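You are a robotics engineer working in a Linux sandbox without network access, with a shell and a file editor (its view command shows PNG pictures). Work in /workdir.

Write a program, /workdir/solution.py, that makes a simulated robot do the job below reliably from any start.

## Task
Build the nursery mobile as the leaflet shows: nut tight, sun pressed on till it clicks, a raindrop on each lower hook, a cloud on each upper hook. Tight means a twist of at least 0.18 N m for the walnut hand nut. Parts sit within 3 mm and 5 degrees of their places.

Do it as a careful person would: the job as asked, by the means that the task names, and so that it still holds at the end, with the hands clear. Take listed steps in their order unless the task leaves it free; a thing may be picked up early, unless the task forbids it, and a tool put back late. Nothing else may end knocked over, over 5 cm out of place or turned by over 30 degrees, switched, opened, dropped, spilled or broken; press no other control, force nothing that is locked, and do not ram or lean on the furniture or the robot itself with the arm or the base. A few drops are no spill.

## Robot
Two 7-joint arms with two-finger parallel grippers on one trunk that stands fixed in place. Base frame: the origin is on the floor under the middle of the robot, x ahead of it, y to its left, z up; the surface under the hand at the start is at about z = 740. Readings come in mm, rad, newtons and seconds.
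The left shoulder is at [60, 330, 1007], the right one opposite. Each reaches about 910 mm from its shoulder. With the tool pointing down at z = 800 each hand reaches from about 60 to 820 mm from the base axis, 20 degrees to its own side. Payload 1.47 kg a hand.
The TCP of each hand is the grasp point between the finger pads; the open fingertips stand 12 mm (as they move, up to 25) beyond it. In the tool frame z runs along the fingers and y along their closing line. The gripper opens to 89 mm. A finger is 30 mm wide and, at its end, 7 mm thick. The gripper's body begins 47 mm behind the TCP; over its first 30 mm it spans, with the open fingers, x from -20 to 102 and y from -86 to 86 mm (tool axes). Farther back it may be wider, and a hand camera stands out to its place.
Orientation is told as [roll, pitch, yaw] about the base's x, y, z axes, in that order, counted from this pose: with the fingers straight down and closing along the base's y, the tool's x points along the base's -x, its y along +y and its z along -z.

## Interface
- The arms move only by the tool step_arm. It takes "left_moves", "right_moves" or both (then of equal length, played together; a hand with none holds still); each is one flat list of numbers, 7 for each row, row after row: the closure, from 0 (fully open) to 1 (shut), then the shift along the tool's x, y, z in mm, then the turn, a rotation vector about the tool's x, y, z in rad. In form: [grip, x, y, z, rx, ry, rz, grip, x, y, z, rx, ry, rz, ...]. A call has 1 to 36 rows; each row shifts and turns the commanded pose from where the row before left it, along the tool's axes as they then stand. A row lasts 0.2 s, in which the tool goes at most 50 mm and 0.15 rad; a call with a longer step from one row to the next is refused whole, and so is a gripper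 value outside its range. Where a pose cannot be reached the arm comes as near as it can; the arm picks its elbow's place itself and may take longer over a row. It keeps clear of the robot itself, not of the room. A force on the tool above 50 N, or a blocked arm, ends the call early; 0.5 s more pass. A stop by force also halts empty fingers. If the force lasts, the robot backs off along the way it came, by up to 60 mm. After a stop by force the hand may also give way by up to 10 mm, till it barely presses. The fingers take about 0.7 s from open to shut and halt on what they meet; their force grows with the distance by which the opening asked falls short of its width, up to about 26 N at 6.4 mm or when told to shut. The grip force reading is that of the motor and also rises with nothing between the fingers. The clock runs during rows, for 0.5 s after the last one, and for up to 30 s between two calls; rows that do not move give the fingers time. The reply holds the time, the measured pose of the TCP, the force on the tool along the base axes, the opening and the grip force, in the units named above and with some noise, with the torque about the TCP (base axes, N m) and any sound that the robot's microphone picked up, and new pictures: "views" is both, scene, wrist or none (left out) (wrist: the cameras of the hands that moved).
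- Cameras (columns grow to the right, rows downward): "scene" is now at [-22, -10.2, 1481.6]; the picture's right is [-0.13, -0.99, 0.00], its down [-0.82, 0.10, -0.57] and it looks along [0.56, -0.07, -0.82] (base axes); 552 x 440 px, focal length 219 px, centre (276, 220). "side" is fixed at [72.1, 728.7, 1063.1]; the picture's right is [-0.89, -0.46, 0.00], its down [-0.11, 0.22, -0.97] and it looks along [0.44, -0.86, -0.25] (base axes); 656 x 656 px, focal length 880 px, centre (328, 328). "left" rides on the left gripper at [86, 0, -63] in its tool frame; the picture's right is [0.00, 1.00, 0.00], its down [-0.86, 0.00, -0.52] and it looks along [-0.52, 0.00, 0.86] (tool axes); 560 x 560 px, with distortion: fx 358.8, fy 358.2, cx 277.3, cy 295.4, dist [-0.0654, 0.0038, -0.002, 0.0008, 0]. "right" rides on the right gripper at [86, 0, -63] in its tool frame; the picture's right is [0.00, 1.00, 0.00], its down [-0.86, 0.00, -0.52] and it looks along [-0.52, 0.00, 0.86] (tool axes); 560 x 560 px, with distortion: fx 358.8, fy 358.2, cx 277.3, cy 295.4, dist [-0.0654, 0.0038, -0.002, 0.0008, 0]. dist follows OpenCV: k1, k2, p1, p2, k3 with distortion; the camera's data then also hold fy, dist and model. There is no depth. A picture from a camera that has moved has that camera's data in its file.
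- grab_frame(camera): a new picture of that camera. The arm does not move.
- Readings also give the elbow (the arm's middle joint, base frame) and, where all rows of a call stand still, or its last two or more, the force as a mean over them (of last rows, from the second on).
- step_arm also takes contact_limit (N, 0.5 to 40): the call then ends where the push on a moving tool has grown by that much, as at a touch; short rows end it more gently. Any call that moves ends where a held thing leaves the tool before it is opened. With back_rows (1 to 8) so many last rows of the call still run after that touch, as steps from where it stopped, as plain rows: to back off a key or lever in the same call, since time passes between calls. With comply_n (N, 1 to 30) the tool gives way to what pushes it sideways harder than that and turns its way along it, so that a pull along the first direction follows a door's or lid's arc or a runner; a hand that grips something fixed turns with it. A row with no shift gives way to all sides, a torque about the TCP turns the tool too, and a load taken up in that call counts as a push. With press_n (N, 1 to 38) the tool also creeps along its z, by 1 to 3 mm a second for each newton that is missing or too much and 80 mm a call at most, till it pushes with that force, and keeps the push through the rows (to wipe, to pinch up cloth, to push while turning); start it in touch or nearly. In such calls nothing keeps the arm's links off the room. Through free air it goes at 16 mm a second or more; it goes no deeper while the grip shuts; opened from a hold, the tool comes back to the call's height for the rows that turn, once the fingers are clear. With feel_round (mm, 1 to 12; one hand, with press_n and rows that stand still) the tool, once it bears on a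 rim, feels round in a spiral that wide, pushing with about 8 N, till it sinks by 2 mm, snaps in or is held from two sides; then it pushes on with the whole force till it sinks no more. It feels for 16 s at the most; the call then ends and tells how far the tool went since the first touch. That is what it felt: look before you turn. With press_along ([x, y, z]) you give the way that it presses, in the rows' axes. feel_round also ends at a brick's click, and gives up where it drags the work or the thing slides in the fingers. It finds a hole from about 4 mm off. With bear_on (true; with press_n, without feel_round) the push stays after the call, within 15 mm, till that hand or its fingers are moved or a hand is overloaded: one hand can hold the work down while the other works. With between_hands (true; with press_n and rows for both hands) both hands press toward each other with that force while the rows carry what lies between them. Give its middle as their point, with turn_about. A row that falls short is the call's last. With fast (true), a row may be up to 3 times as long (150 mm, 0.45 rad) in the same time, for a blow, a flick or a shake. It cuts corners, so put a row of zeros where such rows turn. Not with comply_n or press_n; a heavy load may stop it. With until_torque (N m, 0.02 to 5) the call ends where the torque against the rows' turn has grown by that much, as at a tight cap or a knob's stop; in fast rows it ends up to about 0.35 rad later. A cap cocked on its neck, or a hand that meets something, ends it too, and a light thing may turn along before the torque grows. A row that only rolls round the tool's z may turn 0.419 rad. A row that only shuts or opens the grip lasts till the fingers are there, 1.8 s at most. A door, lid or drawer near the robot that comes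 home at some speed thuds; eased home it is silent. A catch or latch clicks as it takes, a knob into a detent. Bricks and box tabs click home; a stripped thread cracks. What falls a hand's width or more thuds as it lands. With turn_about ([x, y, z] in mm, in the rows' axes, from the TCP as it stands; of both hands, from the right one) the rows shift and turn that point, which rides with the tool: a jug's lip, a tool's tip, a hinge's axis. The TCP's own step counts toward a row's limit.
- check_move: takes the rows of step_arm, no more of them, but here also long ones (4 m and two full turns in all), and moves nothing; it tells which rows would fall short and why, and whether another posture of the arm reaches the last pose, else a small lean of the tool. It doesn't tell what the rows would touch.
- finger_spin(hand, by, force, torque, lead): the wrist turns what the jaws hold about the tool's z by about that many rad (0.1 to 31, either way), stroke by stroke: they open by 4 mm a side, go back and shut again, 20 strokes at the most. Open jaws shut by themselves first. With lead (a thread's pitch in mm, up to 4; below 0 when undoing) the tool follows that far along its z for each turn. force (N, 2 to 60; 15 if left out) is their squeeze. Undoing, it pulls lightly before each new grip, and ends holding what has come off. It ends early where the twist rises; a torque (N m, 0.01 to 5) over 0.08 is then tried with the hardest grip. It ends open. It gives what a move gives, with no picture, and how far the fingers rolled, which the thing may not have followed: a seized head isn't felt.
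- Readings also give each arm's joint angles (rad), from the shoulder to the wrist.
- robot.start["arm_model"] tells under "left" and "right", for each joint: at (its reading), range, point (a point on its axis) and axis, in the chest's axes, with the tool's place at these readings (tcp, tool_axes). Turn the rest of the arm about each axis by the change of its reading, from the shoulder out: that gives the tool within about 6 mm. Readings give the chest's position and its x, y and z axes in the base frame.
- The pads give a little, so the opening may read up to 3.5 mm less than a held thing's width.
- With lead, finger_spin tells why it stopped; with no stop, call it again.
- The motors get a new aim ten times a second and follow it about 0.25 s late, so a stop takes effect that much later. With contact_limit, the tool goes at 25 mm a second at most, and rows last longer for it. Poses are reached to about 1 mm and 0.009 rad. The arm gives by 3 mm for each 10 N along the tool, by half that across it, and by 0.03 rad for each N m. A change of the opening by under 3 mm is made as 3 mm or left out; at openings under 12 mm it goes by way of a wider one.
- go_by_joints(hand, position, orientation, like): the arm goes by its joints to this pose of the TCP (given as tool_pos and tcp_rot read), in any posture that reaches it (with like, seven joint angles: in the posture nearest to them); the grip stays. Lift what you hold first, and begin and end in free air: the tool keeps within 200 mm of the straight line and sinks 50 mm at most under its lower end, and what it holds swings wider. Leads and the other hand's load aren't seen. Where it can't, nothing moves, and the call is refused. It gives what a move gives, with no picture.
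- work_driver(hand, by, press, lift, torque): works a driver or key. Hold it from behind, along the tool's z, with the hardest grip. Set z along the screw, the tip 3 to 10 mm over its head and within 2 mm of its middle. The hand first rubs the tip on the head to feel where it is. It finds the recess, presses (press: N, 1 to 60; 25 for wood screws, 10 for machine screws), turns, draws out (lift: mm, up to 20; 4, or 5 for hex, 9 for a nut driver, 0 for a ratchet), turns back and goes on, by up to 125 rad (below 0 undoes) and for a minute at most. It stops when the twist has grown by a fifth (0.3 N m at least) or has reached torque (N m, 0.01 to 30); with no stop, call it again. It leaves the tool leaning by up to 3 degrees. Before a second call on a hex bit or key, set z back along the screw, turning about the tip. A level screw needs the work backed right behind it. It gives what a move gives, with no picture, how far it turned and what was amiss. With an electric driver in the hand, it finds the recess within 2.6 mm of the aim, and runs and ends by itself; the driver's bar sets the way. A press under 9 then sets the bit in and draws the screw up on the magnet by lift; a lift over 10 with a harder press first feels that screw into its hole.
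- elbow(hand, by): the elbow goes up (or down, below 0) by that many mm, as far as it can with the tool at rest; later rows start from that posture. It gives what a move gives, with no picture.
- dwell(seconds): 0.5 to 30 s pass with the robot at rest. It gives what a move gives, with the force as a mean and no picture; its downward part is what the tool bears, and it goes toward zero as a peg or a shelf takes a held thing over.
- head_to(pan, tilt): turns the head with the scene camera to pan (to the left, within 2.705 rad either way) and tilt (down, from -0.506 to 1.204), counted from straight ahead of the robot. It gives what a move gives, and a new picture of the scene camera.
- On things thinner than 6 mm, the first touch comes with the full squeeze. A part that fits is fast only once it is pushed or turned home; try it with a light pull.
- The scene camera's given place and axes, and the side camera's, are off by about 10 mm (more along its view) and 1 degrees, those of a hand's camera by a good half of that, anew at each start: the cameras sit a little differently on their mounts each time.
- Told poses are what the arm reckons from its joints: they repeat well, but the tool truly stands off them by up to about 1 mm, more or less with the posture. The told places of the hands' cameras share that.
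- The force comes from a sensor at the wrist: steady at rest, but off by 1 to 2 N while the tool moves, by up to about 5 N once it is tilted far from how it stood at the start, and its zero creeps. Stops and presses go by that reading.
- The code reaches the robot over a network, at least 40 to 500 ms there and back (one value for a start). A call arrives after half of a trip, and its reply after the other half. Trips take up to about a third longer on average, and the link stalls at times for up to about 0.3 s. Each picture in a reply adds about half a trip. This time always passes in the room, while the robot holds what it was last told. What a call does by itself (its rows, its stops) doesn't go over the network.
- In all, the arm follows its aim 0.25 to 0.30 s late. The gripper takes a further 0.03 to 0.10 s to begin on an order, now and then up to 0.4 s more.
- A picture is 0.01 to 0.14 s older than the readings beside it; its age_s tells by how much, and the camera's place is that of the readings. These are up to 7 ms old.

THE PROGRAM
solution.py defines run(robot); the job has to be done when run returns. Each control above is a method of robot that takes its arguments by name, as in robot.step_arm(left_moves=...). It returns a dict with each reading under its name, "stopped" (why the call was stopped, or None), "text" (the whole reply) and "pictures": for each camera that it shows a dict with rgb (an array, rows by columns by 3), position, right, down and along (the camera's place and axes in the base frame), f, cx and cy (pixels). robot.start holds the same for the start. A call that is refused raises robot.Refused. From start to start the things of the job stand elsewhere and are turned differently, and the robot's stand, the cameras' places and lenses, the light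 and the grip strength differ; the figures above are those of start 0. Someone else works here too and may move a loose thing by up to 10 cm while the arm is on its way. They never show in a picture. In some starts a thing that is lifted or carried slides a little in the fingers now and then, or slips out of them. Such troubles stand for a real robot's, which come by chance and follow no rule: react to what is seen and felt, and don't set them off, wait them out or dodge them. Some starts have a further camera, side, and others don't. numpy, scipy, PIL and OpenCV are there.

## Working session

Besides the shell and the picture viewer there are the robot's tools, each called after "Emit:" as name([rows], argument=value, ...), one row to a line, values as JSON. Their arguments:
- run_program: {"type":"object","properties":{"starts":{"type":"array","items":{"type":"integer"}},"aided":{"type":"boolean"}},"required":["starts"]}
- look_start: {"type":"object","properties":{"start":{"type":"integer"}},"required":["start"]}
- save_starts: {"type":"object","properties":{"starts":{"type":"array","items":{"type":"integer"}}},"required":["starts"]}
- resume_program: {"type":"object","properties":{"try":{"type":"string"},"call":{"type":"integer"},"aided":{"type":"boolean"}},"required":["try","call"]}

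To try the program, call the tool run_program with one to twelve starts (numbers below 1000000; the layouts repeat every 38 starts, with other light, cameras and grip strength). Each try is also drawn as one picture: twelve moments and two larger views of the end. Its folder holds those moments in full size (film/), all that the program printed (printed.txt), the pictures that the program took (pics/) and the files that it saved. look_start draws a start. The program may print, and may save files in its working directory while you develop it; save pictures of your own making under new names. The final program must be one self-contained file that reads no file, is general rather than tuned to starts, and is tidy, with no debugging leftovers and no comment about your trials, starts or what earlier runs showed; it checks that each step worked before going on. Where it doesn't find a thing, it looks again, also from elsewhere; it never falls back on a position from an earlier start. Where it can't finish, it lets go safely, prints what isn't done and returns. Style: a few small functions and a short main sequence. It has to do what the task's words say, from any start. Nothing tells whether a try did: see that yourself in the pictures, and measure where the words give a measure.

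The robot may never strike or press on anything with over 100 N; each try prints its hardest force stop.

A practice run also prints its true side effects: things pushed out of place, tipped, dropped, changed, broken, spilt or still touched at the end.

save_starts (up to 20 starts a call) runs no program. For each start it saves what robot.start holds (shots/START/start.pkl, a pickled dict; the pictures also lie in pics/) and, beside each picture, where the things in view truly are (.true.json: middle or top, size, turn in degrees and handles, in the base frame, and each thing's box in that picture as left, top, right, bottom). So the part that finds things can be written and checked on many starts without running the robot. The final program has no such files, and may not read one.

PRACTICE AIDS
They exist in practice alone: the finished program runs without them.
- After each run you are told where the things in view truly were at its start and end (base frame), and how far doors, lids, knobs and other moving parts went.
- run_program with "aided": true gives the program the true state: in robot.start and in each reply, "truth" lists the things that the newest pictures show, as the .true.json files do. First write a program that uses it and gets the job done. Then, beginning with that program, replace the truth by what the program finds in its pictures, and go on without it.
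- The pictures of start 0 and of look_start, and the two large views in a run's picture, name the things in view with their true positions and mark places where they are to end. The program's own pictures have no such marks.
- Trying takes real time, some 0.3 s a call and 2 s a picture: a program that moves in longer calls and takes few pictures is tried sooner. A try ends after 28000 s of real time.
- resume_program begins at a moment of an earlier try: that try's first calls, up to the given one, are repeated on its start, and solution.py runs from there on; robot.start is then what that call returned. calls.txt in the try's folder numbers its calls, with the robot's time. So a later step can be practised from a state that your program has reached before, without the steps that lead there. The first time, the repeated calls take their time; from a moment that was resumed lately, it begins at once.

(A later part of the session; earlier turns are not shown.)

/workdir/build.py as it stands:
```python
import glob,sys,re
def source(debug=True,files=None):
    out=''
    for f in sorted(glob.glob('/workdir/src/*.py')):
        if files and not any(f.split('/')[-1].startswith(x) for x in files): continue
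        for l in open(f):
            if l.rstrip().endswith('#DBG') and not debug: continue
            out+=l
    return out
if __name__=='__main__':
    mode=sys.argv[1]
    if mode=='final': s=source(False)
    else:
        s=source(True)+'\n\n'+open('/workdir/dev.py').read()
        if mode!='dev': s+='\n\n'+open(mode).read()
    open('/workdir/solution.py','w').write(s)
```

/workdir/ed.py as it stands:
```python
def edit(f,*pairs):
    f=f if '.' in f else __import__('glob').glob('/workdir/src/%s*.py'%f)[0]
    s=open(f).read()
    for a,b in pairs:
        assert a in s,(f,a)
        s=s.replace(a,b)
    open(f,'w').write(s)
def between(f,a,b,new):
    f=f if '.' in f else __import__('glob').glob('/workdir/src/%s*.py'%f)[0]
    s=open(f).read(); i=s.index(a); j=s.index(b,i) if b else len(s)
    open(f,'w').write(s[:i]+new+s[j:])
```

```bash
cd /workdir && cat src/35_find.py src/40_arm.py src/50_plan.py
```

```text
# ---------------------------------------------------------------- finding things in pictures

GRID, FOUND, SURE = 2., .4, .58


def grid(frame, xs, ys):
    x, y = np.meshgrid(np.arange(*xs, GRID), np.arange(*ys, GRID))
    return carried(frame, np.stack([x, y, 0 * x], -1))


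def ground(frame, points):
    """Height of the board or the table under these points."""
    local = carried(inverse(frame), np.atleast_2d(points))
    return np.where((local[..., 0] > -207) & (abs(local[..., 1]) < 302), BOARD, TABLE)


def floor_under(frame, points):
    """The points of the table, the board or the mobile's base that lie under these."""
    height = np.where(size(points[..., :2] - frame[:2, 3]) < 62, BOARD + 24, ground(frame, points))
    return points * [1, 1, 0] + height.reshape(*points.shape[:-1], 1) * UP


def lowest(kind, poses):
    return (carried(poses, kind.shape.balls[:, :3])[..., 2] - kind.shape.balls[:, 3]).min(-1)


def spot(part):
    return carried(part.pose, part.kind.spot[3] * UP[None])[0]


def stands(part):
    return tilt(part.pose) < .05 and part.pose[2, 3] < BOARD + 5


def lies(part):
    return bool(part.kind.body) and tilt(part.pose) > .7


def patches(views, area, colour, inner, outer, height):
    """Points of the area (a grid) over which something stands out to all sides as this spot would, best first."""
    points, responses = area + height * UP, []
    around = np.column_stack([np.cos(angles(12)), np.sin(angles(12))]) / GRID
    for view in views:
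        pixels = view.pixels(points)
        shade = cv2.GaussianBlur(np.log(view.sample(pixels)), (0, 0), 1)
        inside, outside = ([np.roll(shade, np.rint(way * radius).astype(int), (0, 1)) for way in around]
                           for radius in (inner, outer))
        hidden = (view.sample(pixels, view.free) == 0) | (unit(view.eye - points)[..., 2] < .6)
        contrast = (np.subtract(inside, outside) @ np.float32(colour).reshape(2, 3).T).max(-1)
        responses.append(np.ma.masked_array(np.sort(contrast, 0)[1:5].mean(0), hidden))
    response = cv2.GaussianBlur(np.ma.median(np.ma.stack(responses), 0).filled(0).astype(np.float32), (0, 0), 1.5)
    peaks = (response == cv2.dilate(response, np.ones((13, 13)))) & (response > .08)
    return area[peaks][np.argsort(-response[peaks])]


def best_sights(views, kind, point):
    showing = [view for view in views if view.shows(point)]
    showing.sort(key=lambda view: size(view.eye - point) / max(unit(view.eye - point)[2], .1))
    return [(view, kind.shape) for view in showing[:3]]


def scattered(poses, shifts):
    return np.concatenate([pose(x, y) @ np.reshape(poses, (-1, 4, 4)) for x in shifts for y in shifts])


def locate(views, kind, point, frame):
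    """The pose of a thing of this kind that rests near a point of the floor, and how well it matches."""
    height, turn = kind.spot[3], .05 * bool(kind.symmetry)
    sights = best_sights(views, kind, point + height * UP)
    if not sights:
        return None, 0.
    yaws = angles(8 * kind.symmetry)[:8] if kind.symmetry else [0.]
    upright = scattered([pose(*point, yaw) for yaw in yaws], range(-15, 16, 5))
    results = [fit(sights, upright, height, [2, 2, 0, 0, 0, turn], [6, 6, .4, 0, 0, turn * 4])]
    if abs(abs(carried(inverse(frame), point[None])[0, 1]) - 310) < 35:
        results.append(fit(sights, upright, height, [2, 2, 3, .2, .2, turn], [6, 6, 4, .2, .2, turn * 4]))
    if kind.tilts:
        middle, rolls = (kind.fallen or kind.spot)[3], angles(8)[:4 if kind is DROP else 1] + np.pi / 2
        rests = [pose(pitch=lean) @ pose(z=-middle, yaw=roll) for lean in kind.tilts for roll in rolls]
        toppled = scattered([pose(*point, yaw) @ rests for yaw in angles(32)], (-8, 0, 8))
        toppled[:, 2, 3] += point[2] - 1 - lowest(kind, toppled)
        results.append(fit(sights, toppled, middle, [2.5, 2.5, .5, .1, .1, .1], [6, 6, 1.5, .2, .2, .2]))
    return max(results, key=lambda result: result[1] + .04 * (result is results[0]))


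def refit(part, views):
    """The pose of a part that is believed to be near its place, and how well it matches."""
    turn, free = .04 * bool(part.kind.symmetry), not stands(part)
    sights = [(view, part.kind.shape) for view in views]
    spread = np.array([2.5, 2.5, 1.5 * free, .04 * free, .04 * free, turn * (1 + 2 * free)])
    freedom = spread * [1.6, 1.6, 2, 5, 5, 6] + [0, 0, .3, 0, 0, 0]
    rolls = angles(8)[[0, 1, 2, -1]] if part.kind is DROP and free else [0.]
    return max((fit(sights, part.pose @ pose(yaw=roll), part.kind.spot[3], spread, freedom) for roll in rolls),
               key=lambda result: result[1])


def find_again(part, views):
    where, quality = refit(part, views)
    record('pick', views=views, kind=part.kind.name, prior=part.pose, fit=where)  #DBG
    note('  seen', part.kind.name, quality, where[:3, 3], difference(where, part.pose), true_error(part, where))  #DBG
    if quality < .33:
        raise Trouble(f'the {part.kind.name} is not where it was')
    part.pose = where


# ---------------------------------------------------------------- arms

class Arm:
    def __init__(self, robot, side):
        self.robot, self.side = robot, side
        self.chain = Chain(robot.start['arm_model'][side], np.array(robot.start['chest position']))
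        self.rest = pose(290, self.chain.point[0, 1], 1230, np.pi) @ DOWN
        self.mount = NOMINAL_MOUNT
        self.opening, self.trail = 89., []
        self.load = self.grip = self.hold = self.outline = self.origin = None
        self.read(robot.start)

    def read(self, reply):
        roll, pitch, yaw = reply[self.side + '_tcp_rot']
        self.tool = pose(*reply[self.side + '_tool_pos'], yaw, pitch, roll) @ DOWN
        self.joints = np.array(reply[self.side + '_joint angles'])
        self.force = np.array(reply[self.side + '_wrist_force'])
        self.gap = reply[self.side + '_finger_gap']
        return reply

    def call(self, control, **arguments):
        try:
            return self.read(getattr(self.robot, control)(**arguments))
        except self.robot.Refused as refusal:
            raise Trouble(f'{control} was refused: {refusal}') from refusal

    def play(self, steps, **options):
        """Plays shifts and turns along the tool's axes, at the present opening."""
        rows = np.column_stack([np.full(len(steps), 1 - self.opening / 89), steps])
        for first in range(0, len(rows), 36):
            reply = self.call('step_arm', **{self.side + '_moves': rows[first:first + 36].ravel().tolist()}, **options)
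            if reply['stopped']:
                break
        return reply

    def wait(self, rows=1, **options):
        return self.play(np.zeros((rows, 6)), **options)

    def line(self, target, limit=None, stride=25.):
        """Moves the tool straight to a pose, or till it touches something, and tells whether it got there.

        The report of a lost load doesn't end the move: soft things give it when they flex. The hold is seen later.
        """
        for _ in range(4):
            whole = difference(target, self.tool)
            count = int(max(size(whole[:3]) / stride, size(whole[3:]) / .1)) + 1
            way = nudged(self.tool, np.outer(np.arange(count + 1) / count, whole))
            options = {'contact_limit': limit} if limit else {}
            stopped = self.play(difference(inverse(way[:-1]) @ way[1:], np.eye(4)), **options)['stopped']
            if 'left the tool' not in (stopped or ''):
                break
        return not stopped

    def glide(self, *targets, limit=5., stride=25.):
        """Straight moves into a narrow place, which have to meet nothing. The way back is kept."""
        for target in targets:
            self.trail.append(self.tool)
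            self.line(target, limit, stride)
            if gap_between(self.tool, target) > 3:
                raise Trouble(f'the {self.side} hand was held up')

    def withdraw(self):
        while self.trail:
            self.line(self.trail.pop(), 12.)

    def spread(self, opening):
        self.opening = opening
        self.wait(2)

    def has(self, width):
        """Whether the fingers stand as they would on a thing of this width."""
        return .6 * width < self.gap < width + 3.5

    def release(self, back=75):
        """Opens the fingers and draws them back, by that much or as far as the arm reaches."""
        self.spread(self.grip.wide)
        backs = self.tool @ [pose(z=-back * share) for share in (1, .75, .53, .33)]
        self.load, self.trail = None, [backs[np.argmin(np.isnan(self.chain.solve(backs)[:, 0]))]]
        self.withdraw()

    def swing(self, *postures):
        """Goes from posture to posture by the joints, in pieces short enough to keep to the straight way."""
        for goal in postures:
            count = int(np.ceil(abs(goal - self.joints).max() / 1.5 - .01))
            for posture in np.linspace(self.joints, goal, count + 1)[1:]:
                tool = self.chain.forward(posture)[0][0]
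                angle = Rotation.from_matrix((tool @ DOWN)[:3, :3]).as_euler('xyz')
                for _ in range(2):
                    reply = self.call('go_by_joints', hand=self.side, position=tool[:3, 3].tolist(),
                                      orientation=angle.tolist(), like=posture.tolist())
                    if 'left the tool' not in (reply['stopped'] or ''):
                        break
                note('POSTURE', posture, self.joints) if abs(posture - self.joints).max() > .15 else None  #DBG
                if gap_between(self.tool, tool) > 8:
                    raise Trouble(f'the {self.side} arm fell short: {reply["stopped"]}')

    def look(self):
        picture = self.wait(views='wrist')['pictures'][self.side]
        return View(picture, self.tool, self.mount, self.gap)

    def limbs(self, joints):
        """The tool poses, and balls round the forearm and wrist, for these postures."""
        tools, points, _ = self.chain.forward(joints)
        share = np.linspace(0, 1, 6)[:, None]
        centres = np.concatenate([points[:, 3, None] * (1 - share) + points[:, 4, None] * share,
                                  carried(tools, np.outer([-175, -215, -260], UP))], 1)
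        return tools, centres, np.array([60.] * 6 + [48., 48., 52.])

    def balls(self):
        """Balls round the arm and hand as they stand."""
        _, centres, radii = self.limbs(self.joints)
        boxes = corners(hand_boxes(self.opening))
        hand = carried(self.tool, np.unique((boxes[:, None] + boxes[:, :, None]).reshape(-1, 3) / 2, axis=0))
        return np.vstack([np.column_stack([centres[0], radii]), np.column_stack([hand, np.full(len(hand), 2.)])])


# ---------------------------------------------------------------- finding room

ENOUGH, PLENTY = 5., 16.


def fixtures():
    """Balls round the leaflet, the spools, the cloth and the window sill, in the frame of the work place."""
    leaflet = [(173 + 145 * up, y, 265 * up - 7, 16) for up in np.linspace(0, 1, 14) for y in range(-198, 199, 18)]
    spools = [(x, y, z, 19) for x in (102, 166, 230) for y in (-358, -421) for z in (0, 14, 28)]
    cloth = [(x, y, 17, 22) for x in range(40, 301, 25) for y in (320, 350, 380)]
    sill = [(x, WALL, 215, 35) for x in range(-800, -360, 40)]
    return np.array(leaflet + spools + cloth + sill)


def placed(where, balls):
    return np.column_stack([carried(where, balls[:, :3]), balls[:, 3]])


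def bounds(balls):
    return np.array([(balls[:, :3] - balls[:, 3:]).min(0), (balls[:, :3] + balls[:, 3:]).max(0)])


def from_above(goals, height=80.):
    """For each goal, the way straight down to it."""
    goals = np.reshape(goals, (-1, 4, 4))
    return np.stack([pose(z=height) @ goals, goals], 1)


def alike(kind):
    """The turns about its upright axis that leave a thing of this kind as it was."""
    return np.array([pose(yaw=yaw) for yaw in angles(kind.symmetry or 16)])


def shortest(stops, free):
    """The postures of the shortest route from the first stop to the second, on which all postures are free."""
    lengths, tried = cdist(stops, stops) + .5, set()
    while True:
        onward, route = dijkstra(lengths, indices=1, return_predecessors=True)[1], [0]
        if onward[0] < 0:
            return []
        while route[-1] != 1:
            route.append(onward[route[-1]])
        legs = set(zip(route, route[1:])) - tried
        if not legs:
            return list(stops[route[1:]])
        tried |= legs
        for a, b in legs:
            if not free(np.linspace(stops[a], stops[b], int(abs(stops[a] - stops[b]).max() / .04) + 3)).all():
                lengths[a, b] = lengths[b, a] = np.inf


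@dataclass(eq=False)
class Plan:
    """Which arm takes a part with which grip from which of its like poses, and the way that it brings it along."""
    worth: float
    arm: Arm
    part: Part
    grip: Grip
    start: np.ndarray
    way: np.ndarray


class Cell:
    """The two arms, and what is known of the things round them."""

    def __init__(self, robot):
        self.arms = [Arm(robot, 'left'), Arm(robot, 'right')]
        self.frame, self.base, self.holder = None, Part(BASE, mounted=True), Part(HOLDER)
        self.parts = [Part(kind) for kind in (*STACK, *[DROP, CLOUD] * 4)]

    def other(self, arm):
        return self.arms[arm is self.arms[0]]

    def first(self, kind):
        return next(part for part in self.parts if part.kind is kind)

    def loose(self, *kinds):
        """The parts, of these kinds or of all, that are known to lie about."""
        return [part for part in self.parts if part.pose is not None and not part.mounted
                and (part.kind in kinds or not kinds) and not any(arm.load is part for arm in self.arms)]

    def mobile(self):
        return [part for part in (self.base, *self.parts) if part.mounted]

    def busy(self, arm):
        """A list with the balls round this arm, if it holds something and so stays where it is."""
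        return [] if arm.load is None else [arm.balls()]

    def obstacles(self, *without, extra=()):
        things = [part for part in (*self.loose(), *self.mobile(), self.holder, *extra)
                  if part.pose is not None and part not in without]
        columns = [(*arm.chain.point[0, :2], z, 70) for arm in self.arms for z in range(780, 1050, 60)]
        return np.vstack([placed(self.frame, fixtures()), columns,
                          *(placed(part.pose, part.kind.shape.balls) for part in things)])

    def clearance(self, arm, joints, balls, opening, load=None):
        """For each posture, the least room round the hand, arm and load. The fingers may come a little nearer."""
        joints = np.atleast_2d(joints)
        good, room = ~np.isnan(joints[:, 0]), np.full(len(joints), -np.inf)
        if not good.any():
            return room
        tools, centres, radii = arm.limbs(joints[good])
        hand = hand_boxes(opening) if load is None else np.concatenate([hand_boxes(opening), load[None]])
        nearest = cdist(centres.reshape(-1, 3), balls[:, :3]) - balls[:, 3]
        gaps = [(nearest.min(1).reshape(len(tools), -1) - radii).min(1)]
        rows, columns = np.nonzero(cdist(carried(tools, -50 * UP[None])[:, 0], balls[:, :3]) - balls[:, 3] < 175)
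        local = np.einsum('ni,nij->nj', balls[columns, :3] - tools[rows, :3, 3], tools[rows, :3, :3])
        for number, (low, high) in enumerate(hand):
            outside = size(np.maximum(np.maximum(low - local, local - high), 0)) - balls[columns, 3]
            np.minimum.at(gaps[0], rows, outside + 3 * (number < 4))
        body = carried(tools, corners(hand[4:9]).reshape(-1, 3))
        gaps.append((body[..., 2] - ground(self.frame, body)).min(1) + 9)
        gaps.append((centres[..., 2] - radii).min(1) - BOARD)
        gaps.append((carried(inverse(self.frame), centres)[..., 1] - radii).min(1) - WALL)
        room[good] = np.min(gaps, 0)
        return room

    def rooms(self, arm, ways, grips, balls, back=80):
        """The room that each grip has on each way of a part, and on the empty hand's way to and from its end."""
        tools = np.array([ways @ grip.tool for grip in grips])
        tools = np.concatenate([tools[:, :, -1:] @ [pose(z=-back), pose(z=-back / 2)], tools], 2)
        joints = arm.chain.solve(tools)
        room = self.clearance(arm, joints, balls, grips[0].wide).reshape(tools.shape[:3]).min(2)
        joints = joints.reshape(*tools.shape[:3], 7)
        tips = carried(tools[:, :, -1], corners(hand_boxes(grips[0].width)[:2]).reshape(-1, 3))
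        fit = (np.ptp(joints, axis=2).max(2) < 1.2) & ((tips[..., 2] - ground(self.frame, tips)).min(2) > -1.5)
        wrists = tools[:, :, -1, 1, 3] - 800 * tools[:, :, -1, 1, 2]
        strain = .3 * abs(joints[:, :, -1, 6]) + np.maximum(0, 1 - wrists / arm.rest[1, 3])
        return np.where(fit, np.minimum(room, PLENTY) / (1 + strain / PLENTY), -np.inf)

    def plan(self, part, ways, balls, grips=None):
        """The best plan to bring a part along one of these ways, on which the balls stand."""
        grips, starts = grips or part.kind.grips, part.pose @ alike(part.kind)
        ways = np.concatenate([ways @ turn for turn in alike(part.kind)])
        plans = {}
        for arm in self.arms:
            if arm.load is not None:
                continue
            around = np.vstack([self.obstacles(part), *self.busy(self.other(arm))])
            taking = self.rooms(arm, from_above(starts, grips[0].lift), grips, around)
            bringing = self.rooms(arm, ways, grips, balls, 40)
            PLANS.append((part.kind.name, part.pose[:3, 3], np.degrees(heading(part.pose)), arm.side, taking, bringing.max(1)))  #DBG
            for rank, (grip, take, bring) in enumerate(zip(grips, taking, bringing)):
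                plan = Plan(min(take.max(), bring.max()), arm, part, grip, starts[take.argmax()], ways[bring.argmax()])
                plans[plan] = min(plan.worth, ENOUGH) + plan.worth + .2 * (take.max() + bring.max()) - 3 * rank ** .3
        return max(plans, key=plans.get)

    def travel(self, arm, tool):
        """Takes the hand to a pose, by way of raised postures where the direct way is not free."""
        balls = np.vstack([self.obstacles(), self.other(arm).balls()])
        load = arm.load and bounds(placed(arm.hold, arm.load.kind.shape.balls))
        ends, places = np.array([arm.joints, arm.chain.solve(tool)[0]]), np.array([arm.tool, tool])[:, :3, 3]
        if np.isnan(ends).any():
            raise Trouble(f'the {arm.side} hand cannot reach there')
        at_ends = self.clearance(arm, ends, balls, arm.opening, load)
        at_ends -= .2 * abs(at_ends) + 1

        def free(postures):
            """The room asked for grows with the distance from both ends."""
            points = arm.chain.forward(postures)[0][:, :3, 3]
            need = np.minimum((at_ends + growth * cdist(points, places)).min(1), margin)
            return ((self.clearance(arm, postures, balls, arm.opening, load) > need)
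                    & (points[:, 2] > min(*places[:, 2], 900) - 3))

        for margin, growth, count in ((18, .1, 0), (18, .1, 20), (9, .02, 40)):
            stops = [ends] + [near[free(near)][:count] for near in map(arm.chain.around, ends[:count])]
            if route := shortest(np.vstack(stops), free):
                return arm.swing(*route)
        note('no way', ends, at_ends, [len(stop) for stop in stops])  #DBG
        raise Trouble(f'no free way for the {arm.side} arm')

    def park(self, arm):
        if gap_between(arm.tool, arm.rest) > 10:
            self.travel(arm, arm.rest)

    def take_over(self, arm):
        """Makes this arm the working one. If it stands in the other one's way out, it goes first."""
        if self.other(arm).load is None:
            try:
                self.park(self.other(arm))
            except Trouble:
                self.park(arm)
                self.park(self.other(arm))

    def viewpoint(self, arm, target, distance):
        """The handiest tool pose with a steep view of a point, and its worth. It faces a load of the other hand."""
        sight, other = unit(np.array([0, -.16, 1])) * distance, self.other(arm)
        leans = (0, .3) if other.load is None else (0, -.3, -.55)
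        tools = np.array([pose(yaw=yaw, pitch=lean) @ DOWN for yaw in angles(12) for lean in leans])
        tools[:, :3, 3] = target - carried(tools @ arm.mount, sight[None])[:, 0]
        joints = arm.chain.solve(tools)
        room = self.clearance(arm, joints, np.vstack([self.obstacles(), *self.busy(other)]), arm.opening)
        worth = np.minimum(room, 30) - 100 * (room < 15) - 4 * np.nan_to_num(size(joints - arm.joints))
        if other.load is not None:
            worth += 20 * unit((tools @ arm.mount)[:, :3, 3] - target) @ (other.tool[:3, 2] + UP)
        return tools[np.argmax(worth)], worth.max()

    def look_at(self, target, distance, *arms):
        """A steep view of a point, by the handiest of these arms or of both."""
        tool, worth, arm = max(((*self.viewpoint(arm, target, distance), arm) for arm in arms or self.arms),
                               key=lambda choice: choice[1])
        if worth < -50:
            raise Trouble('there is no room to look')
        self.take_over(arm)
        self.travel(arm, tool)
        return arm.look()

    def look_twice(self, arm, tool, axis, twice=True):
        """Takes the hand to a pose, with a picture from there and one from farther round an upright axis."""
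        turned = stirred(tool, pose(*axis), np.outer([1.3, -1.3, .9, -.9, .5, -.5], [0, 0, 0, 0, 0, 1]))
        joints = arm.chain.solve([tool, *turned])
        room = self.clearance(arm, joints[1:], np.vstack([self.obstacles(), self.other(arm).balls()]), arm.opening)
        views = []
        for place in (*turned[(room > 15) & (abs(joints[1:] - joints[0]).max(1) < 2)][:twice], tool):
            self.travel(arm, place)
            views.append(arm.look())
        return views
```

```bash
cd /workdir && cat src/60_look.py src/70_handle.py
```

```text
# ---------------------------------------------------------------- looking round

def calibrate(arm):
    """Finds how the hand's camera really sits, from the outlines of its own fingers. Gives a view of the board."""
    side, sights = np.sign(arm.rest[1, 3]), []
    arm.swing(arm.chain.solve(pose(440, 20 + 60 * side, 1070, -side * np.pi / 2, .45) @ DOWN)[0])
    for opening in (22., 45., 67., 89.):
        arm.spread(opening)
        view = View(arm.look().picture, np.eye(4), NOMINAL_MOUNT, arm.gap)
        view.free[5:-5, 5:-5] = 1
        sights.append((view, fingers(arm.gap)))
    guesses = [pose(x, y, z) for x in range(-15, 16, 3) for y in range(-12, 13, 3) for z in range(-18, 19, 3)]
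    rough = explore(sights, guesses, np.zeros(3), [1.5, 1.5, 1.5, .008, .008, .008], (3, 2, 1.2, .8))
    fine = refine(sights, rough, np.eye(4), [8, 8, 8, .03, .03, .03], (6, 4, 3, 2, 1.5, 1.5))
    note('calibrate', arm.side, match(sights, fine), difference(fine, np.eye(4)))  #DBG
    if match(sights, fine)[0] < .5:
        raise Trouble(f'the {arm.side} camera does not show the fingers clearly')
    arm.mount = inverse(fine) @ NOMINAL_MOUNT
    view = View(view.picture, arm.tool, arm.mount, arm.gap)
    arm.swing(arm.chain.solve(arm.rest)[0])
    return view


def aim_camera(cell, arm):
    """Corrects the camera's tilt by how the base's hole wanders while the hand turns above it. Gives the hole's poses."""
    cell.take_over(arm)
    posture = np.nan_to_num(arm.chain.solve([pose(*cell.base.pose[:2, 3], 1030, yaw) @ DOWN for yaw in (0, np.pi)]))
    posture, holes, tools = posture[np.argmax(posture[:, 3])], [], []
    for posture[6] in (-2.1, 0, 2.1):
        cell.travel(arm, arm.chain.forward(posture)[0][0])
        where, quality = fit([(arm.look(), BASE.shape)], cell.base.pose, 24, [3, 3, 0, 0, 0, .05], [9, 9, 0, 0, 0, 1])
        if quality < FOUND:
            raise Trouble('the base is not where it was')
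        holes.append(where @ pose(z=24))
        tools.append(arm.tool)
    points, pivot = np.array(holes)[:, :, 3:], 20 * UP
    seen, true = ((inverse(tools) @ point).mean(0)[:3, 0] - pivot for point in (points, points.mean(0)))
    arm.mount = stirred(arm.mount, pose(*pivot), np.r_[0, 0, 0, np.cross(unit(seen), unit(true))])[0]
    note('aim', arm.side, points.mean(0)[:3, 0], 'bias', seen - true, 'spread', (inverse(tools) @ (points - points.mean(0)))[:, :2, 0].ravel().round(1).tolist(), [np.degrees(heading(hole)) for hole in holes])  #DBG
    return holes


def find_base(cell):
    """Brings both arms to rest, with their cameras calibrated, and finds the mobile's base."""
    for arm in cell.arms:
        arm.line(pose(z=max(0, 1100 - arm.tool[2, 3])) @ arm.tool, stride=40.)
    for arm in cell.arms:
        arm.swing(arm.chain.solve(arm.rest)[0])
    views = [calibrate(arm) for arm in cell.arms]
    found = [locate(views, BASE, point, pose(*point))
             for point in patches(views, grid(pose(z=BOARD), (300, 720), (-200, 260)), *BASE.spot)[:8]]
    where, quality = max(found, key=lambda result: result[1], default=(None, 0))
    note('base', where is not None and where[:3, 3], [result[1] for result in found])  #DBG
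    if quality < FOUND:
        raise Trouble('the base is not to be seen')
    cell.frame = cell.base.pose = pose(*where[:2, 3], BOARD, (heading(where) + np.pi / 4) % (np.pi / 2) - np.pi / 4)
    holes = np.array([hole for arm in cell.arms for hole in aim_camera(cell, arm)])
    cell.frame = cell.base.pose = pose(*holes[:, :2, 3].mean(0), BOARD, heading(holes.mean(0)))


def vacant(cell, point):
    """Whether a part could be at this place: it is neither another known thing nor part of the surroundings."""
    x, y, _ = carried(inverse(cell.frame), point[None])[0]
    taken = [size(spot(part)[:2] - point[:2]) < part.kind.spot[1] + 13
             for part in (*cell.loose(), cell.base, cell.holder) if part.pose is not None]
    return not (any(taken) or x < -220 or (x > 165 and abs(y) < 225) or (x > 75 and y < -315))


def identify(cell, views):
    """Gives a pose to each thing that has none, as far as the views show it. The plainest kinds come first."""
    area = floor_under(cell.frame, grid(cell.frame, (-250, 250), (-450, 350)))
    kinds = TEAL_RING, RED_RING, SUN, DROP, HOLDER, SMALL_CROSS, SLEEVE, CLOUD, NUT, LARGE_CROSS
    for kind, mark in [(kind, kind.spot) for kind in kinds] + [(SLEEVE, (*SLEEVE.fallen[:3], 12))]:
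        lost = [part for part in (cell.holder, *cell.parts) if part.kind is kind and part.pose is None]
        points = [point for point in patches(views, area, *mark) if vacant(cell, point)] if lost else []
        doubtful = {}
        for point in points[:22 + 3 * len(lost)]:
            if lost and vacant(cell, point):
                where, quality = locate(views, kind, point, cell.frame)
                note('identify', kind.name, quality, true_error(Part(kind), where) if quality else '')  #DBG
                if quality > SURE and vacant(cell, spot(Part(kind, where))):
                    lost.pop().pose = where
                elif quality > FOUND - .08:
                    doubtful[Part(kind, where)] = quality
        for part in sorted(doubtful, key=doubtful.get, reverse=True):
            with suppress(Trouble):
                if lost and vacant(cell, spot(part)):
                    point = floor_under(cell.frame, spot(part))
                    where, quality = locate([cell.look_at(spot(part), 230)], kind, point, cell.frame)
                    note('inspect', kind.name, doubtful[part], quality, true_error(part, where) if quality else '')  #DBG
                    if quality > SURE - .08:
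                        lost.pop().pose = where
    post = cell.first(POST)
    if post.pose is None and cell.holder.pose is not None:
        post.pose = cell.holder.pose @ pose(z=2)


def survey(cell):
    """Looks over the work place, and again from other places, till it is known where all the parts are."""
    left, right = cell.arms
    targets = [(right, 50, -120), (right, 50, -320), (right, -120, -320), (right, -120, -120),
               (left, -120, 60), (left, -100, 230), (left, 80, 230), (left, 50, 40)]
    for shift, distance in ((0, 330), (-45, 290), (45, 290)):
        views = []
        for arm, x, y in targets:
            with suppress(Trouble):
                views.append(cell.look_at((cell.frame @ pose(x + shift, y + shift))[:3, 3], distance, arm))
        record('survey', views=views, frame=cell.frame)  #DBG
        for part in cell.loose() + [cell.holder] * (cell.holder.pose is not None):
            sights = best_sights(views, part.kind, spot(part))
            if sights and refit(part, [view for view, _ in sights])[1] < FOUND:
                note('gone', part.kind.name, part.pose[:3, 3])  #DBG
                part.pose = None
        identify(cell, views)
        compare(cell)  #DBG
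        if all(part.pose is not None for part in cell.parts):
            return


def learn_hold(arm):
    """Sees how the load sits in the fingers, and keeps its outline just as it shows there."""
    grip, kind = arm.grip, arm.load.kind
    squash = np.diag([1, min(1., arm.gap / grip.width) if grip.tight else 1., 1, 1])
    shape = Shape(moved(inverse(arm.hold) @ squash @ arm.hold, kind.shape.probes))
    view, turn = arm.look().in_hand(), .05 if kind in (LARGE_CROSS, SMALL_CROSS) else 1e-4
    prior = arm.hold  #DBG
    arm.hold = refine([(view, shape)], arm.hold, pose(z=17), [1.5, .3, .1, .003, .003, turn])
    arm.outline = view.traced(shape, arm.hold)
    record('learn', view=view, kind=kind.name, shape=shape, prior=prior, firm=arm.hold)  #DBG
    note('  learn', match([(view, shape)], arm.hold), match([(view, arm.outline)], arm.hold), difference(arm.hold, prior), true_error(arm.load, arm.tool @ arm.hold))  #DBG


def check_hold(arm, view):
    """Sees that the load is still in the hand, and whether it has slid there. Tells how well it matches."""
    sights, height = [(view.in_hand(), arm.outline)], (inverse(arm.hold) @ pose(z=17))[2, 3]
    turn = .03 * (arm.load.kind in (LARGE_CROSS, SMALL_CROSS))
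    slid, quality = fit(sights, arm.hold, height, [1, 0, 4, 0, .04, turn], [1, .3, 4, .003, .02, turn])
    record('hold', view=sights[0][0], kind=arm.load.kind.name, shape=arm.outline, prior=arm.hold, firm=slid)  #DBG
    note('hold', arm.load.kind.name, arm.gap, match(sights, arm.hold), 'slid', quality, difference(slid, arm.hold), true_error(arm.load, arm.tool @ arm.hold))  #DBG
    if quality < .25 or not arm.has(arm.grip.width):
        raise Trouble(f'the {arm.load.kind.name} is not in the hand')
    if quality > match(sights, arm.hold)[0] + .08:
        arm.hold = slid
    return quality


def track(cell, part, views, shape, height, rise):
    """Sees where a part of the mobile is, by a shape in its frame; the rest of the mobile is shifted with it."""
    sights = [(view, shape) for view in views]
    turn = .02 * (part.kind not in (POST, BASE))
    where, quality = fit(sights, part.pose, height, [2, 2, 0, 0, 0, turn], [4, 4, rise, 0, 0, turn * 3])
    record('track', views=views, kind=part.kind.name, shape=shape, prior=part.pose, fit=where)  #DBG
    note('track', part.kind.name, quality, where[:3, 3], difference(where, part.pose))  #DBG
    if quality < .3:
        raise Trouble(f'the {part.kind.name} is not where it was')
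    where[2, 3] = part.pose[2, 3]
    shift = pose(*(where - part.pose)[:3, 3])
    for other in cell.mobile():
        other.pose = shift @ other.pose
    part.pose = where


def confirm(cell, arm, part):
    """Sees that a part that was just let go is where it was meant to be, if need be from other places as well."""
    turn = .05 * bool(part.kind.symmetry)
    for distance in (0, 200, 260):
        view = cell.look_at(spot(part), distance, cell.other(arm) if distance > 200 else arm) if distance else arm.look()
        where, quality = fit([(view, part.kind.shape)], part.pose, part.kind.spot[3],
                             [1.5, 1.5, 0, 0, 0, turn], [3, 3, .5, .02, .02, turn * 2])
        record('confirm', view=view, kind=part.kind.name, prior=part.pose, fit=where)  #DBG
        note('confirm', part.kind.name, quality, difference(where, part.pose), true_error(part, part.pose))  #DBG
        if quality > (.55 if part.kind is TEAL_RING else .35) and gap_between(where, part.pose) < 7:
            return
    part.pose = None
    raise Trouble(f'the {part.kind.name} did not stay in its place')


# ---------------------------------------------------------------- handling parts

def pick(cell, plan):
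    """Takes a part from where it lies, or from the other hand, and lifts it."""
    arm, part, grip, giver = plan.arm, plan.part, plan.grip, cell.other(plan.arm)
    note('pick', part.kind.name, arm.side, part.pose[:3, 3], 'worth', plan.worth, 'grip', list(part.kind.grips).index(grip) if grip in part.kind.grips else 'body')  #DBG
    if plan.worth < 0:
        raise Trouble(f'there is no room to take the {part.kind.name}')
    if giver.load is not part:
        cell.take_over(arm)
    arm.spread(grip.wide)
    part.pose = plan.start
    views = cell.look_twice(arm, part.pose @ grip.tool @ pose(z=-80), spot(part), part.kind in STACK or not stands(part))
    find_again(part, views)
    if lies(part):
        grip = replace(grip, tool=pose(yaw=-heading(inverse(plan.start) @ part.pose)) @ grip.tool)
    tool = part.pose @ grip.tool
    arm.glide(tool @ pose(z=-35), tool, limit=3.)
    offset = difference(inverse(arm.tool) @ tool, np.eye(4)) * [1, 0, 1, 0, 1, 0]
    arm.spread(grip.tight)
    note('  shut', arm.gap, arm.force, offset)  #DBG
    if not arm.has(grip.width):
        arm.spread(grip.wide)
        raise Trouble(f'the fingers missed the {part.kind.name}')
    arm.load, arm.grip, arm.origin = part, grip, part.pose
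    arm.hold = nudged(np.eye(4), offset)[0] @ inverse(grip.tool)
    if giver.load is part:
        giver.release()
        cell.park(giver)
    learn_hold(arm)
    lifted = pose(z=grip.lift) @ arm.tool
    arm.trail = [lifted @ pose(z=grip.lift - 80), lifted][grip.lift == 80:]
    arm.withdraw()


def let_go(arm, where, back=75):
    part, part.pose = arm.load, where
    arm.release(back)
    return part


def feel_in(arm, seat):
    """Lowers the tool to its seat. Where the load is held up, it taps round that place till the load goes on."""
    pattern = [pose(radius * np.cos(turn), radius * np.sin(turn), 0, twist * np.cos(3 * turn))
               for radius, count, twist in ((0, 1, 0), (1.1, 6, .02), (2.1, 12, .04), (3.2, 18, .02)) for turn in angles(count)]
    limit, stride, slack = TOUCH.get(arm.load.kind, (3.5, 2.5, 9))
    aim, level = seat, np.inf
    while True:
        arm.line(pose(z=-1.5) @ aim, limit, stride)
        short = arm.tool[2, 3] - seat[2, 3]
        note('  tap', (aim - seat)[:2, 3], 'short', short, arm.force)  #DBG
        if short < slack:
            return
        if short < level - 3:
            level, aims = short, [pose(*aim[:3, 3]) @ offset @ pose(*-aim[:3, 3]) @ aim for offset in pattern]
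        if not aims:
            raise Trouble(f'the {arm.load.kind.name} does not go in')
        aim = aims.pop(0)
        arm.line(pose(z=3) @ arm.tool)
        arm.line(pose(z=short + 3) @ aim)


def off_centre(cell, arm):
    """The shift that brings this hand's ring onto the post's axis, as the other hand's camera sees the two."""
    held, post = arm.tool @ arm.hold, cell.first(POST).pose
    view = cell.look_at(held[:3, 3] + 40 * UP, 220, cell.other(arm))
    ring, ring_seen = fit([(view, arm.load.kind.shape)], held, 5, [2.5, 2.5, 0, 0, 0, 0], [5, 5, 0, 0, 0, 0])
    stud, stud_seen = fit([(view, SHAFT)], post, 200, [2.5, 2.5, 0, 0, 0, 0], [5, 5, 0, 0, 0, 0])
    record('across', view=view, prior=held, fit=ring, post=post, stud=stud)  #DBG
    note('across', ring_seen, difference(ring, held), stud_seen, difference(stud, post), true_error(arm.load, ring), 'post', true_error(cell.first(POST), stud))  #DBG
    cell.park(cell.other(arm))
    return pose(*(stud - ring)[:2, 3]) if min(ring_seen, stud_seen) > .3 else np.eye(4)


def ease_over(cell, arm, rim):
    """Works a soft ring over a rim, which can't be felt through it. Rim: the tool's pose there. Gives the shift made."""
    arm.glide(pose(z=6) @ rim)
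    shift = off_centre(cell, arm) @ pose(*(arm.tool - rim)[:2, 3])
    for step in range(19):
        radius, turn = min(.3 * step, 1.8), step * np.pi / 3
        arm.line(pose(radius * np.cos(turn), radius * np.sin(turn), 1.5 - step / 3) @ shift @ rim)
    arm.line(pose(z=-10) @ shift @ rim)
    level = (rim @ arm.hold)[2, 3]
    if check_hold(arm, arm.look()) < .5 or (arm.tool @ arm.hold)[2, 3] > level - 6:
        raise Trouble(f'the {arm.load.kind.name} does not go over the shoulder of the post')
    return shift


def put_down(cell, arm, seat):
    """Sets the load on the board, or the post back into its holder. Seat: the tool's pose there."""
    cell.travel(arm, pose(z=80) @ seat)
    arm.glide(pose(z=30) @ seat)
    if arm.load.kind is POST and not lies(arm.load):
        feel_in(arm, seat)
    else:
        arm.line(pose(z=-.7) @ seat, 2.5, 2.5)
    let_go(arm, seat @ arm.hold, 75 if arm.grip.lift > 75 else 40)


def free_places(cell, part):
    """Poses for a part on the board, clear of the mobile and the other things, freest first. What lies stays so."""
    def extent(thing):
        balls = placed(thing.pose, thing.kind.shape.balls)
        return (size(balls[:, :2] - spot(thing)[:2]) + balls[:, 3]).max()

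    points = grid(cell.frame, (-180, 125), (-270, 271))[::15, ::15].reshape(-1, 3)
    others = [other for other in (*cell.loose(), cell.holder) if other is not part and other.pose is not None]
    free = np.min([size((points - spot(other))[:, :2]) - extent(other) for other in others]
                  + [size(points - cell.base.pose[:3, 3]) - 125], 0) - extent(part)
    worth = np.minimum(free, 40) - .03 * size(points - spot(part))
    if lies(part):
        rest, yaws = pose(*-spot(part)[:2], -lowest(part.kind, part.pose) - 1) @ part.pose, angles(6)
    else:
        rest, yaws = np.eye(4), angles(4 * part.kind.symmetry)[:4] if part.kind.symmetry else [0.]
    return [pose(*point, yaw) @ rest for point in points[free > 15][np.argsort(-worth[free > 15])] for yaw in yaws]


def body_grips(part, bulge=None):
    """Grips in which the fingers close along a level line: from above, or leaning in to a given bulge."""
    leans, turns, lift = ((.35, -.35, .7, -.7, 1.1), bulge.turns, 12.) if bulge else ((), (0.,), 80.)
    bulge = bulge or part.kind.body[0]
    x, y, _ = part.pose[:3, 2 if lies(part) else 1]
    centre, end = carried(part.pose, np.array([bulge.centre]))[0], np.sign(bulge.centre[0])
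    styles = [(0, 0, 9), (0, 9, 9), (0, -9, 9)] + [(lean, 9 * np.sign(lean), 6.5) for lean in leans]
    tools = [inverse(part.pose) @ pose(*centre + rise * UP, np.arctan2(y, x) + turn + flip, lean) @ DOWN
             @ pose(aside, 0, depth - fingertip(bulge.tight or bulge.width))
             for rise in (0, 4.5) for lean, aside, depth in styles for turn in turns for flip in (0, np.pi)]
    return [Grip(tool, bulge.width + 13, bulge.tight, bulge.width, lift) for tool in tools
            if not end or tool[0, 2] * end < -.5]


def handiest_grips(cell, part):
    """A few grips of one sort that have room to take a part where it is. Leaning ones reach in under the mobile."""
    sorts = [part.kind.grips + part.kind.spare_grips] * (not lies(part)) + [body_grips(part, bulge) for bulge in part.kind.body]
    best, most = [], 0
    for grips in filter(None, sorts):
        starts = from_above(part.pose @ alike(part.kind), grips[0].lift)
        room = np.max([cell.rooms(arm, starts, grips, cell.obstacles(part)).max(1) for arm in cell.arms], 0)
        if most < min(room.max(), ENOUGH):
            most = room.max()
            best = [grip for grip, own in zip(grips, room) if own >= .7 * most][:6]
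    return best


def move_aside(cell, part, prospect):
    """Moves a part to a free place, if there is one that gives it a better prospect. Tells whether it did."""
    best, start, least, grips = None, part.pose, max(prospect() + 2, 0), handiest_grips(cell, part)
    for goal in free_places(cell, part)[:60 * bool(grips)]:
        part.pose = goal
        onward, part.pose = prospect(), start
        if onward > least:
            plan = cell.plan(part, from_above(goal), cell.obstacles(part), grips)
            if plan.worth > 0:
                best, least = plan, onward
                if least > PLENTY - 5:
                    break
    note('aside', part.kind.name, start[:3, 3], least, best and best.way[-1][:3, 3])  #DBG
    if best is not None:
        pick(cell, best)
        put_down(cell, best.arm, best.way[-1] @ best.grip.tool)
        find_again(part, [best.arm.look()])
    return best is not None


def plan_to_right(cell, part):
    """The best plan to take a lying part by its body and hold it upright for the other hand."""
    places = np.array([[pose(x, 0, 1010, yaw)] for x in (300, 360) for yaw in angles(12)])
    return cell.plan(part, places, cell.obstacles(part), body_grips(part))


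def offer(cell, plan):
    """Holds a part that lay on its side upright, and sees with both cameras how it is turned."""
    arm, part = plan.arm, plan.part
    cell.travel(arm, plan.way[-1] @ plan.grip.tool)
    part.pose = arm.tool @ arm.hold
    find_again(part, [cell.look_at(spot(part), 230, cell.other(arm)), arm.look()])


def fetch(cell, kind, ways, ignored=()):
    """Takes a part of this kind in a grip that suits one of the ways, on which the ignored things don't count."""
    def planned(part):
        return plan_to_right(cell, part) if lies(part) else cell.plan(part, ways, cell.obstacles(part, *ignored))

    def take(plan):
        for thing in sorted(cell.loose(), key=lambda thing: size(spot(thing) - spot(part)))[:3]:
            movable = thing.kind is not POST or lies(thing)
            if plan.worth < ENOUGH and movable and move_aside(cell, thing, lambda: planned(part).worth):
                plan = planned(part)
        pick(cell, plan)
        return plan

    if not cell.loose(kind):
        raise Trouble(f'no {kind.name} is to be seen')
    first = max(map(planned, cell.loose(kind)), key=lambda plan: plan.worth + 4 * lies(plan.part))
    part = first.part
    if not lies(part):
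        return take(first)
    offer(cell, take(first))
    if planned(part).worth < ENOUGH:
        move_aside(cell, part, lambda: PLENTY * stands(part))
    return take(planned(part))


def put_back(cell, arm):
    """Sets the load down where it came from or at a free place, else on whatever is under it."""
    cell.take_over(arm)
    arm.load.pose = arm.origin
    goals = np.array([arm.origin] * int(arm.origin[2, 3] < 800) + free_places(cell, arm.load)[:80])
    room = cell.rooms(arm, from_above(goals), [replace(arm.grip, tool=inverse(arm.hold))], cell.obstacles())[0]
    for goal in goals[np.argsort(-np.minimum(room, 0), kind='stable')[:3]]:
        with suppress(Trouble):
            return put_down(cell, arm, goal @ inverse(arm.hold))
        arm.withdraw()
    arm.line(pose(z=BOARD + 25 - arm.tool[2, 3]) @ arm.tool, 3.)
    let_go(arm, None)


def recover(cell):
    """Frees both hands, putting back what they still hold."""
    for arm in cell.arms:
        arm.withdraw()
        if arm.load is not None:
            arm.spread(0.)
            if arm.gap < 1.2:
                arm.load.pose, arm.load = None, None
    for arm in cell.arms:
        if arm.load is not None:
            put_back(cell, arm)
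```

```bash
cd /workdir && cat src/80_steps.py
```

```text
# ---------------------------------------------------------------- the steps of the job

TRIES = 6


def hook(cross, kind, number):
    """The frame of a hook for this sort of ornament: under its dip, at the cross's foot, with x outward."""
    _, hollow, bearing = HOOKS[kind]
    return cross @ pose(yaw=bearing + number * np.pi / 2) @ pose(hollow)


def on_hook(where, kind, out=0., up=-3.5, lean=0.):
    """The pose of an ornament with its eye at this place of a hook's frame; by default, as it hangs."""
    return where @ pose(out, 0, up, pitch=lean) @ pose(z=-kind.eye, yaw=np.pi / 2)


def hook_ways(where, kind):
    """An ornament's ways over a hook's ball to the dip. They lean the hand more or less away from the post."""
    steps = (34, 30), (30, 16), (16, 15), (11, 10.5), (0, 4)
    return np.array([[on_hook(where, kind, out, up, lean - out / 140) for out, up in steps] for lean in (.13, .2, .3)])


def make_room(cell):
    """Moves away the parts that could not be reached any more once the crosses are on the post."""
    foot = cell.base.pose @ pose(z=4)
    coming = [Part(kind, foot @ pose(z=height)) for kind, (_, height) in STACK.items()]
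    coming += [Part(kind, on_hook(hook(foot @ pose(z=STACK[cross][1]), kind, number), kind))
               for kind, (cross, _, _) in HOOKS.items() for number in range(4)]

    def prospect(part):
        turn = min(cell.parts.index(part), len(STACK))
        balls = cell.obstacles(part, *cell.parts[:turn], extra=coming[:turn] if part.kind in STACK else coming)
        starts = from_above(part.pose @ alike(part.kind))
        grips = body_grips(part) if lies(part) else part.kind.grips[:1 if part.kind is DROP else 3]
        return max(cell.rooms(arm, starts, grips, balls).max() for arm in cell.arms)

    for part in cell.loose(SLEEVE, RED_RING, NUT, SUN, DROP, CLOUD):
        if gap_between(part.pose, foot) < 180 and prospect(part) < ENOUGH + 2:
            move_aside(cell, part, lambda: prospect(part))


def landmark(cell):
    """The part that the next one of the stack goes on, the shape to know it by, and that shape's height."""
    post = cell.first(POST)
    if not post.mounted:
        return cell.base, BASE.shape, 24
    if not cell.first(SLEEVE).mounted:
        return post, SHAFT, 200
    return post, Shape(STUD), 200


def stack(cell, kind):
    """Puts a part on the post, or the post into the base."""
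    below, shape, height = landmark(cell)
    release, end = (level + 4 * (kind is POST) for level in STACK[kind])
    entry = 20 if kind is POST else 207 - release
    plan = fetch(cell, kind, from_above(below.pose @ pose(z=release), entry + 65), cell.mobile())
    arm, goal = plan.arm, inverse(below.pose) @ plan.way[-1]
    views = cell.look_twice(arm, plan.way[0] @ inverse(arm.hold), below.pose[:3, 3])
    check_hold(arm, views[-1])
    track(cell, below, views, shape, height, 3 if len(views) > 1 else .3)
    seat = below.pose @ goal @ inverse(arm.hold)
    arm.glide(pose(z=entry + 6) @ seat)
    if kind is TEAL_RING:
        seat = ease_over(cell, arm, pose(z=78) @ seat) @ seat
    feel_in(arm, seat)
    if kind is POST:
        arm.wait(4, press_n=10)
    part = let_go(arm, below.pose @ goal @ pose(z=end - release if kind is LARGE_CROSS else 0))
    confirm(cell, arm, part)
    part.mounted = True


def steady(cell, arm):
    """Presses the base down with shut fingers, between two arms of the large cross, and keeps it so."""
    press = grip(33, 0, 0, 0, -.66, (0, 24), np.pi)
    ways = np.array([[cell.base.pose @ pose(yaw=np.pi / 4 + turn + aside) @ pose(47)]
                     for aside in (0, .15, -.15) for turn in angles(4)])
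    tool = ways[np.argmax(cell.rooms(arm, ways, [press], cell.obstacles(cell.base, cell.first(TEAL_RING))))][0] @ press.tool
    cell.take_over(arm)
    arm.spread(0.)
    cell.travel(arm, tool @ pose(z=-80))
    arm.glide(tool @ pose(z=-12))
    arm.wait(3)
    idle = arm.force
    if arm.line(tool @ pose(z=6), 3., 2.):
        raise Trouble('the base is not under the fingers')
    along, steps = unit(.45 * UP - .55 * arm.tool[2, :3]), np.zeros((6, 6))
    for _ in range(4):
        arm.play(steps, press_n=25, bear_on=True, press_along=along.tolist())
        sideways = (arm.force - idle) * [1, 1, 0]
        note('steady', arm.side, arm.tool[:3, 3], arm.force, 'idle', idle)  #DBG
        if size(sideways) < 3:
            break
        steps[0, :3] = .17 * sideways @ arm.tool[:3, :3]


def tighten(cell):
    """Runs the nut down and tightens it, while the other hand keeps the base from turning along."""
    nut, seat = cell.first(NUT), cell.first(POST).pose[2, 3] + STACK[NUT][1]
    left, right = cell.arms
    tools = from_above(nut.pose @ alike(NUT))
    rooms = [cell.rooms(arm, tools, NUT.grips, cell.obstacles(*cell.mobile()))[0] for arm in cell.arms]
    arm = right if rooms[1].max() > ENOUGH else left
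    steady(cell, cell.other(arm))
    arm.spread(NUT.grips[0].wide)
    nut.pose = tools[np.argmax(rooms[arm is right]), -1]
    views = cell.look_twice(arm, nut.pose @ NUT.grips[0].tool @ pose(z=-70), nut.pose[:3, 3])
    track(cell, nut, views, NUT.shape, 9, 3)
    arm.glide(nut.pose @ NUT.grips[0].tool)
    for _ in range(5):
        reply = arm.call('finger_spin', hand=arm.side, by=31, force=15, torque=.25, lead=1.25)
        nut.pose[2, 3] = max(seat, nut.pose[2, 3] - reply['fingers rolled'] * 1.25 / (2 * np.pi))
        note('spin', arm.tool[:3, 3], reply['text'][:200].split('\n')[0], [line for line in reply['text'].split('\n') if 'roll' in line or 'stopped' in line])  #DBG
        if 'rose to the torque' in reply['text']:
            break
    else:
        raise Trouble('the nut does not get tight')
    arm.grip = NUT.grips[0]
    arm.release()
    cell.other(arm).withdraw()
    if nut.pose[2, 3] > seat + 2:
        raise Trouble('the nut is stuck before its seat')


def press_sun(cell):
    """Presses the sun down with shut fingers till it clicks."""
    sun = cell.first(SUN)
    arm = min(cell.arms, key=lambda arm: gap_between(arm.tool, sun.pose))
    top = pose(*sun.pose[:2, 3], sun.pose[2, 3] + 55, heading(arm.tool @ DOWN)) @ DOWN
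    cell.travel(arm, pose(z=25) @ top)
    arm.spread(0.)
    arm.trail = [pose(z=60) @ top]
    arm.line(pose(z=-8) @ top, 2., 2.)
    note('sun top', arm.tool[:3, 3], top[2, 3])  #DBG
    clicked = any(arm.wait(5, press_n=force).get('heard') for force in (18, 24, 32))
    note('pressed', clicked, arm.tool[:3, 3], arm.force)  #DBG
    arm.withdraw()
    if not clicked:
        raise Trouble('the sun did not click')


def hang(cell, kind, number):
    """Threads an ornament's eye over a hook."""
    cross = cell.first(HOOKS[kind][0])
    plan = fetch(cell, kind, hook_ways(hook(cross.pose, kind, number), kind), [cross])
    arm, way = plan.arm, inverse(cross.pose) @ plan.way
    cell.travel(arm, plan.way[0] @ inverse(arm.hold))
    view = arm.look()
    check_hold(arm, view)
    track(cell, cross, [view], Shape(hooks(*HOOKS[kind][1:])), 11, .3)
    tools = cross.pose @ way @ inverse(arm.hold) @ pose(-1.2)
    arm.glide(tools[1], limit=3.)
    arm.glide(*tools[2:], limit=2.5, stride=4.)
    part = let_go(arm, on_hook(hook(cross.pose, kind, number), kind))
    confirm(cell, arm, part)
    part.mounted = True


def hooks_from_left(cell, kind):
    cross = cell.first(HOOKS[kind][0])
    return sorted(range(4), key=lambda number: -hook(cross.pose, kind, number)[1, 3])


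def attempt(cell, step, *arguments):
    """Does a step. After trouble it frees the hands, looks round and begins the step anew."""
    if begin(cell, step, arguments):  #DBG
        return  #DBG
    for tries in range(TRIES):
        try:
            if tries and cell.frame is not None:
                survey(cell)
                make_room(cell)
            return step(cell, *arguments)
        except Trouble as trouble:
            print(f'{step.__name__}: {trouble}')
            note('TROUBLE', trouble)  #DBG
            recover(cell)
            if tries == TRIES - 1:
                raise


def run(robot):
    robot = watched(robot)  #DBG
    cell = Cell(robot)
    try:
        attempt(cell, find_base)
        attempt(cell, survey)
        for kind in STACK:
            if kind in (POST, LARGE_CROSS):
                attempt(cell, make_room)
            attempt(cell, stack, kind)
            if kind is NUT:
                attempt(cell, tighten)
        attempt(cell, press_sun)
        for kind in HOOKS:
            for number in hooks_from_left(cell, kind):
                attempt(cell, hang, kind, number)
    except Trouble as trouble:
        missing = [part.kind.name for part in cell.parts if not part.mounted]
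        print(f'Not finished, because {trouble}. Not in place: {", ".join(missing) or "nothing"}.')
    for arm in cell.arms:
        with suppress(Trouble):
            cell.park(arm)
    finish(cell)  #DBG
```

```bash
cd /workdir && export OMP_NUM_THREADS=1 && cat t19.py | head -40 && ls runs/029_start52/rec*survey* && python - <<'E'
from ed import *
edit('35' if False else '60',("(x > 75 and y < -315)","(x > 92 and y < -325)"))
E
python build.py dev
```

```text
from off import *
import os
if not os.environ.get('V'): QUIET+=['identify']
for f in sys.argv[1:]:
    r=pickle.load(open(f,'rb')); views=[unpack(v) for v in r['views']]; D['truth']=r['truth']
    cell=Cell(Rb); cell.frame=cell.base.pose=r['frame']
    def no(*a): raise Trouble()
    cell.look_at=no
    t=time.time(); identify(cell,views); bad=[]
    for p in cell.parts:
        if p.pose is None:
            T=[t for t in r['truth'] if NAMES.get(t['name']) is p.kind]
            bad.append((p.kind.name,'LOST',[(carried(inverse(cell.frame),np.array([t['centre']]))[0].round().tolist(),t['tilt']) for t in T] if len(T)==1 else ''))
        else:
            e=true_error(p,p.pose); v=[float(x) for x in e.split('[')[1].split(']')[0].split()]; a,b=map(float,e.split('tilt ')[1].split('/'))
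            if size(np.array(v))>5 or abs(a-b)>12: bad.append((p.kind.name,e))
    print(f.split('/')[1],'%.0fs'%(time.time()-t),bad,flush=True)
runs/029_start52/rec_068_survey.pkl
runs/029_start52/rec_086_survey.pkl
runs/029_start52/rec_107_survey.pkl
runs/029_start52/rec_266_survey.pkl
runs/029_start52/rec_288_survey.pkl
runs/029_start52/rec_309_survey.pkl
runs/029_start52/rec_327_survey.pkl
runs/029_start52/rec_353_survey.pkl
runs/029_start52/rec_374_survey.pkl
```

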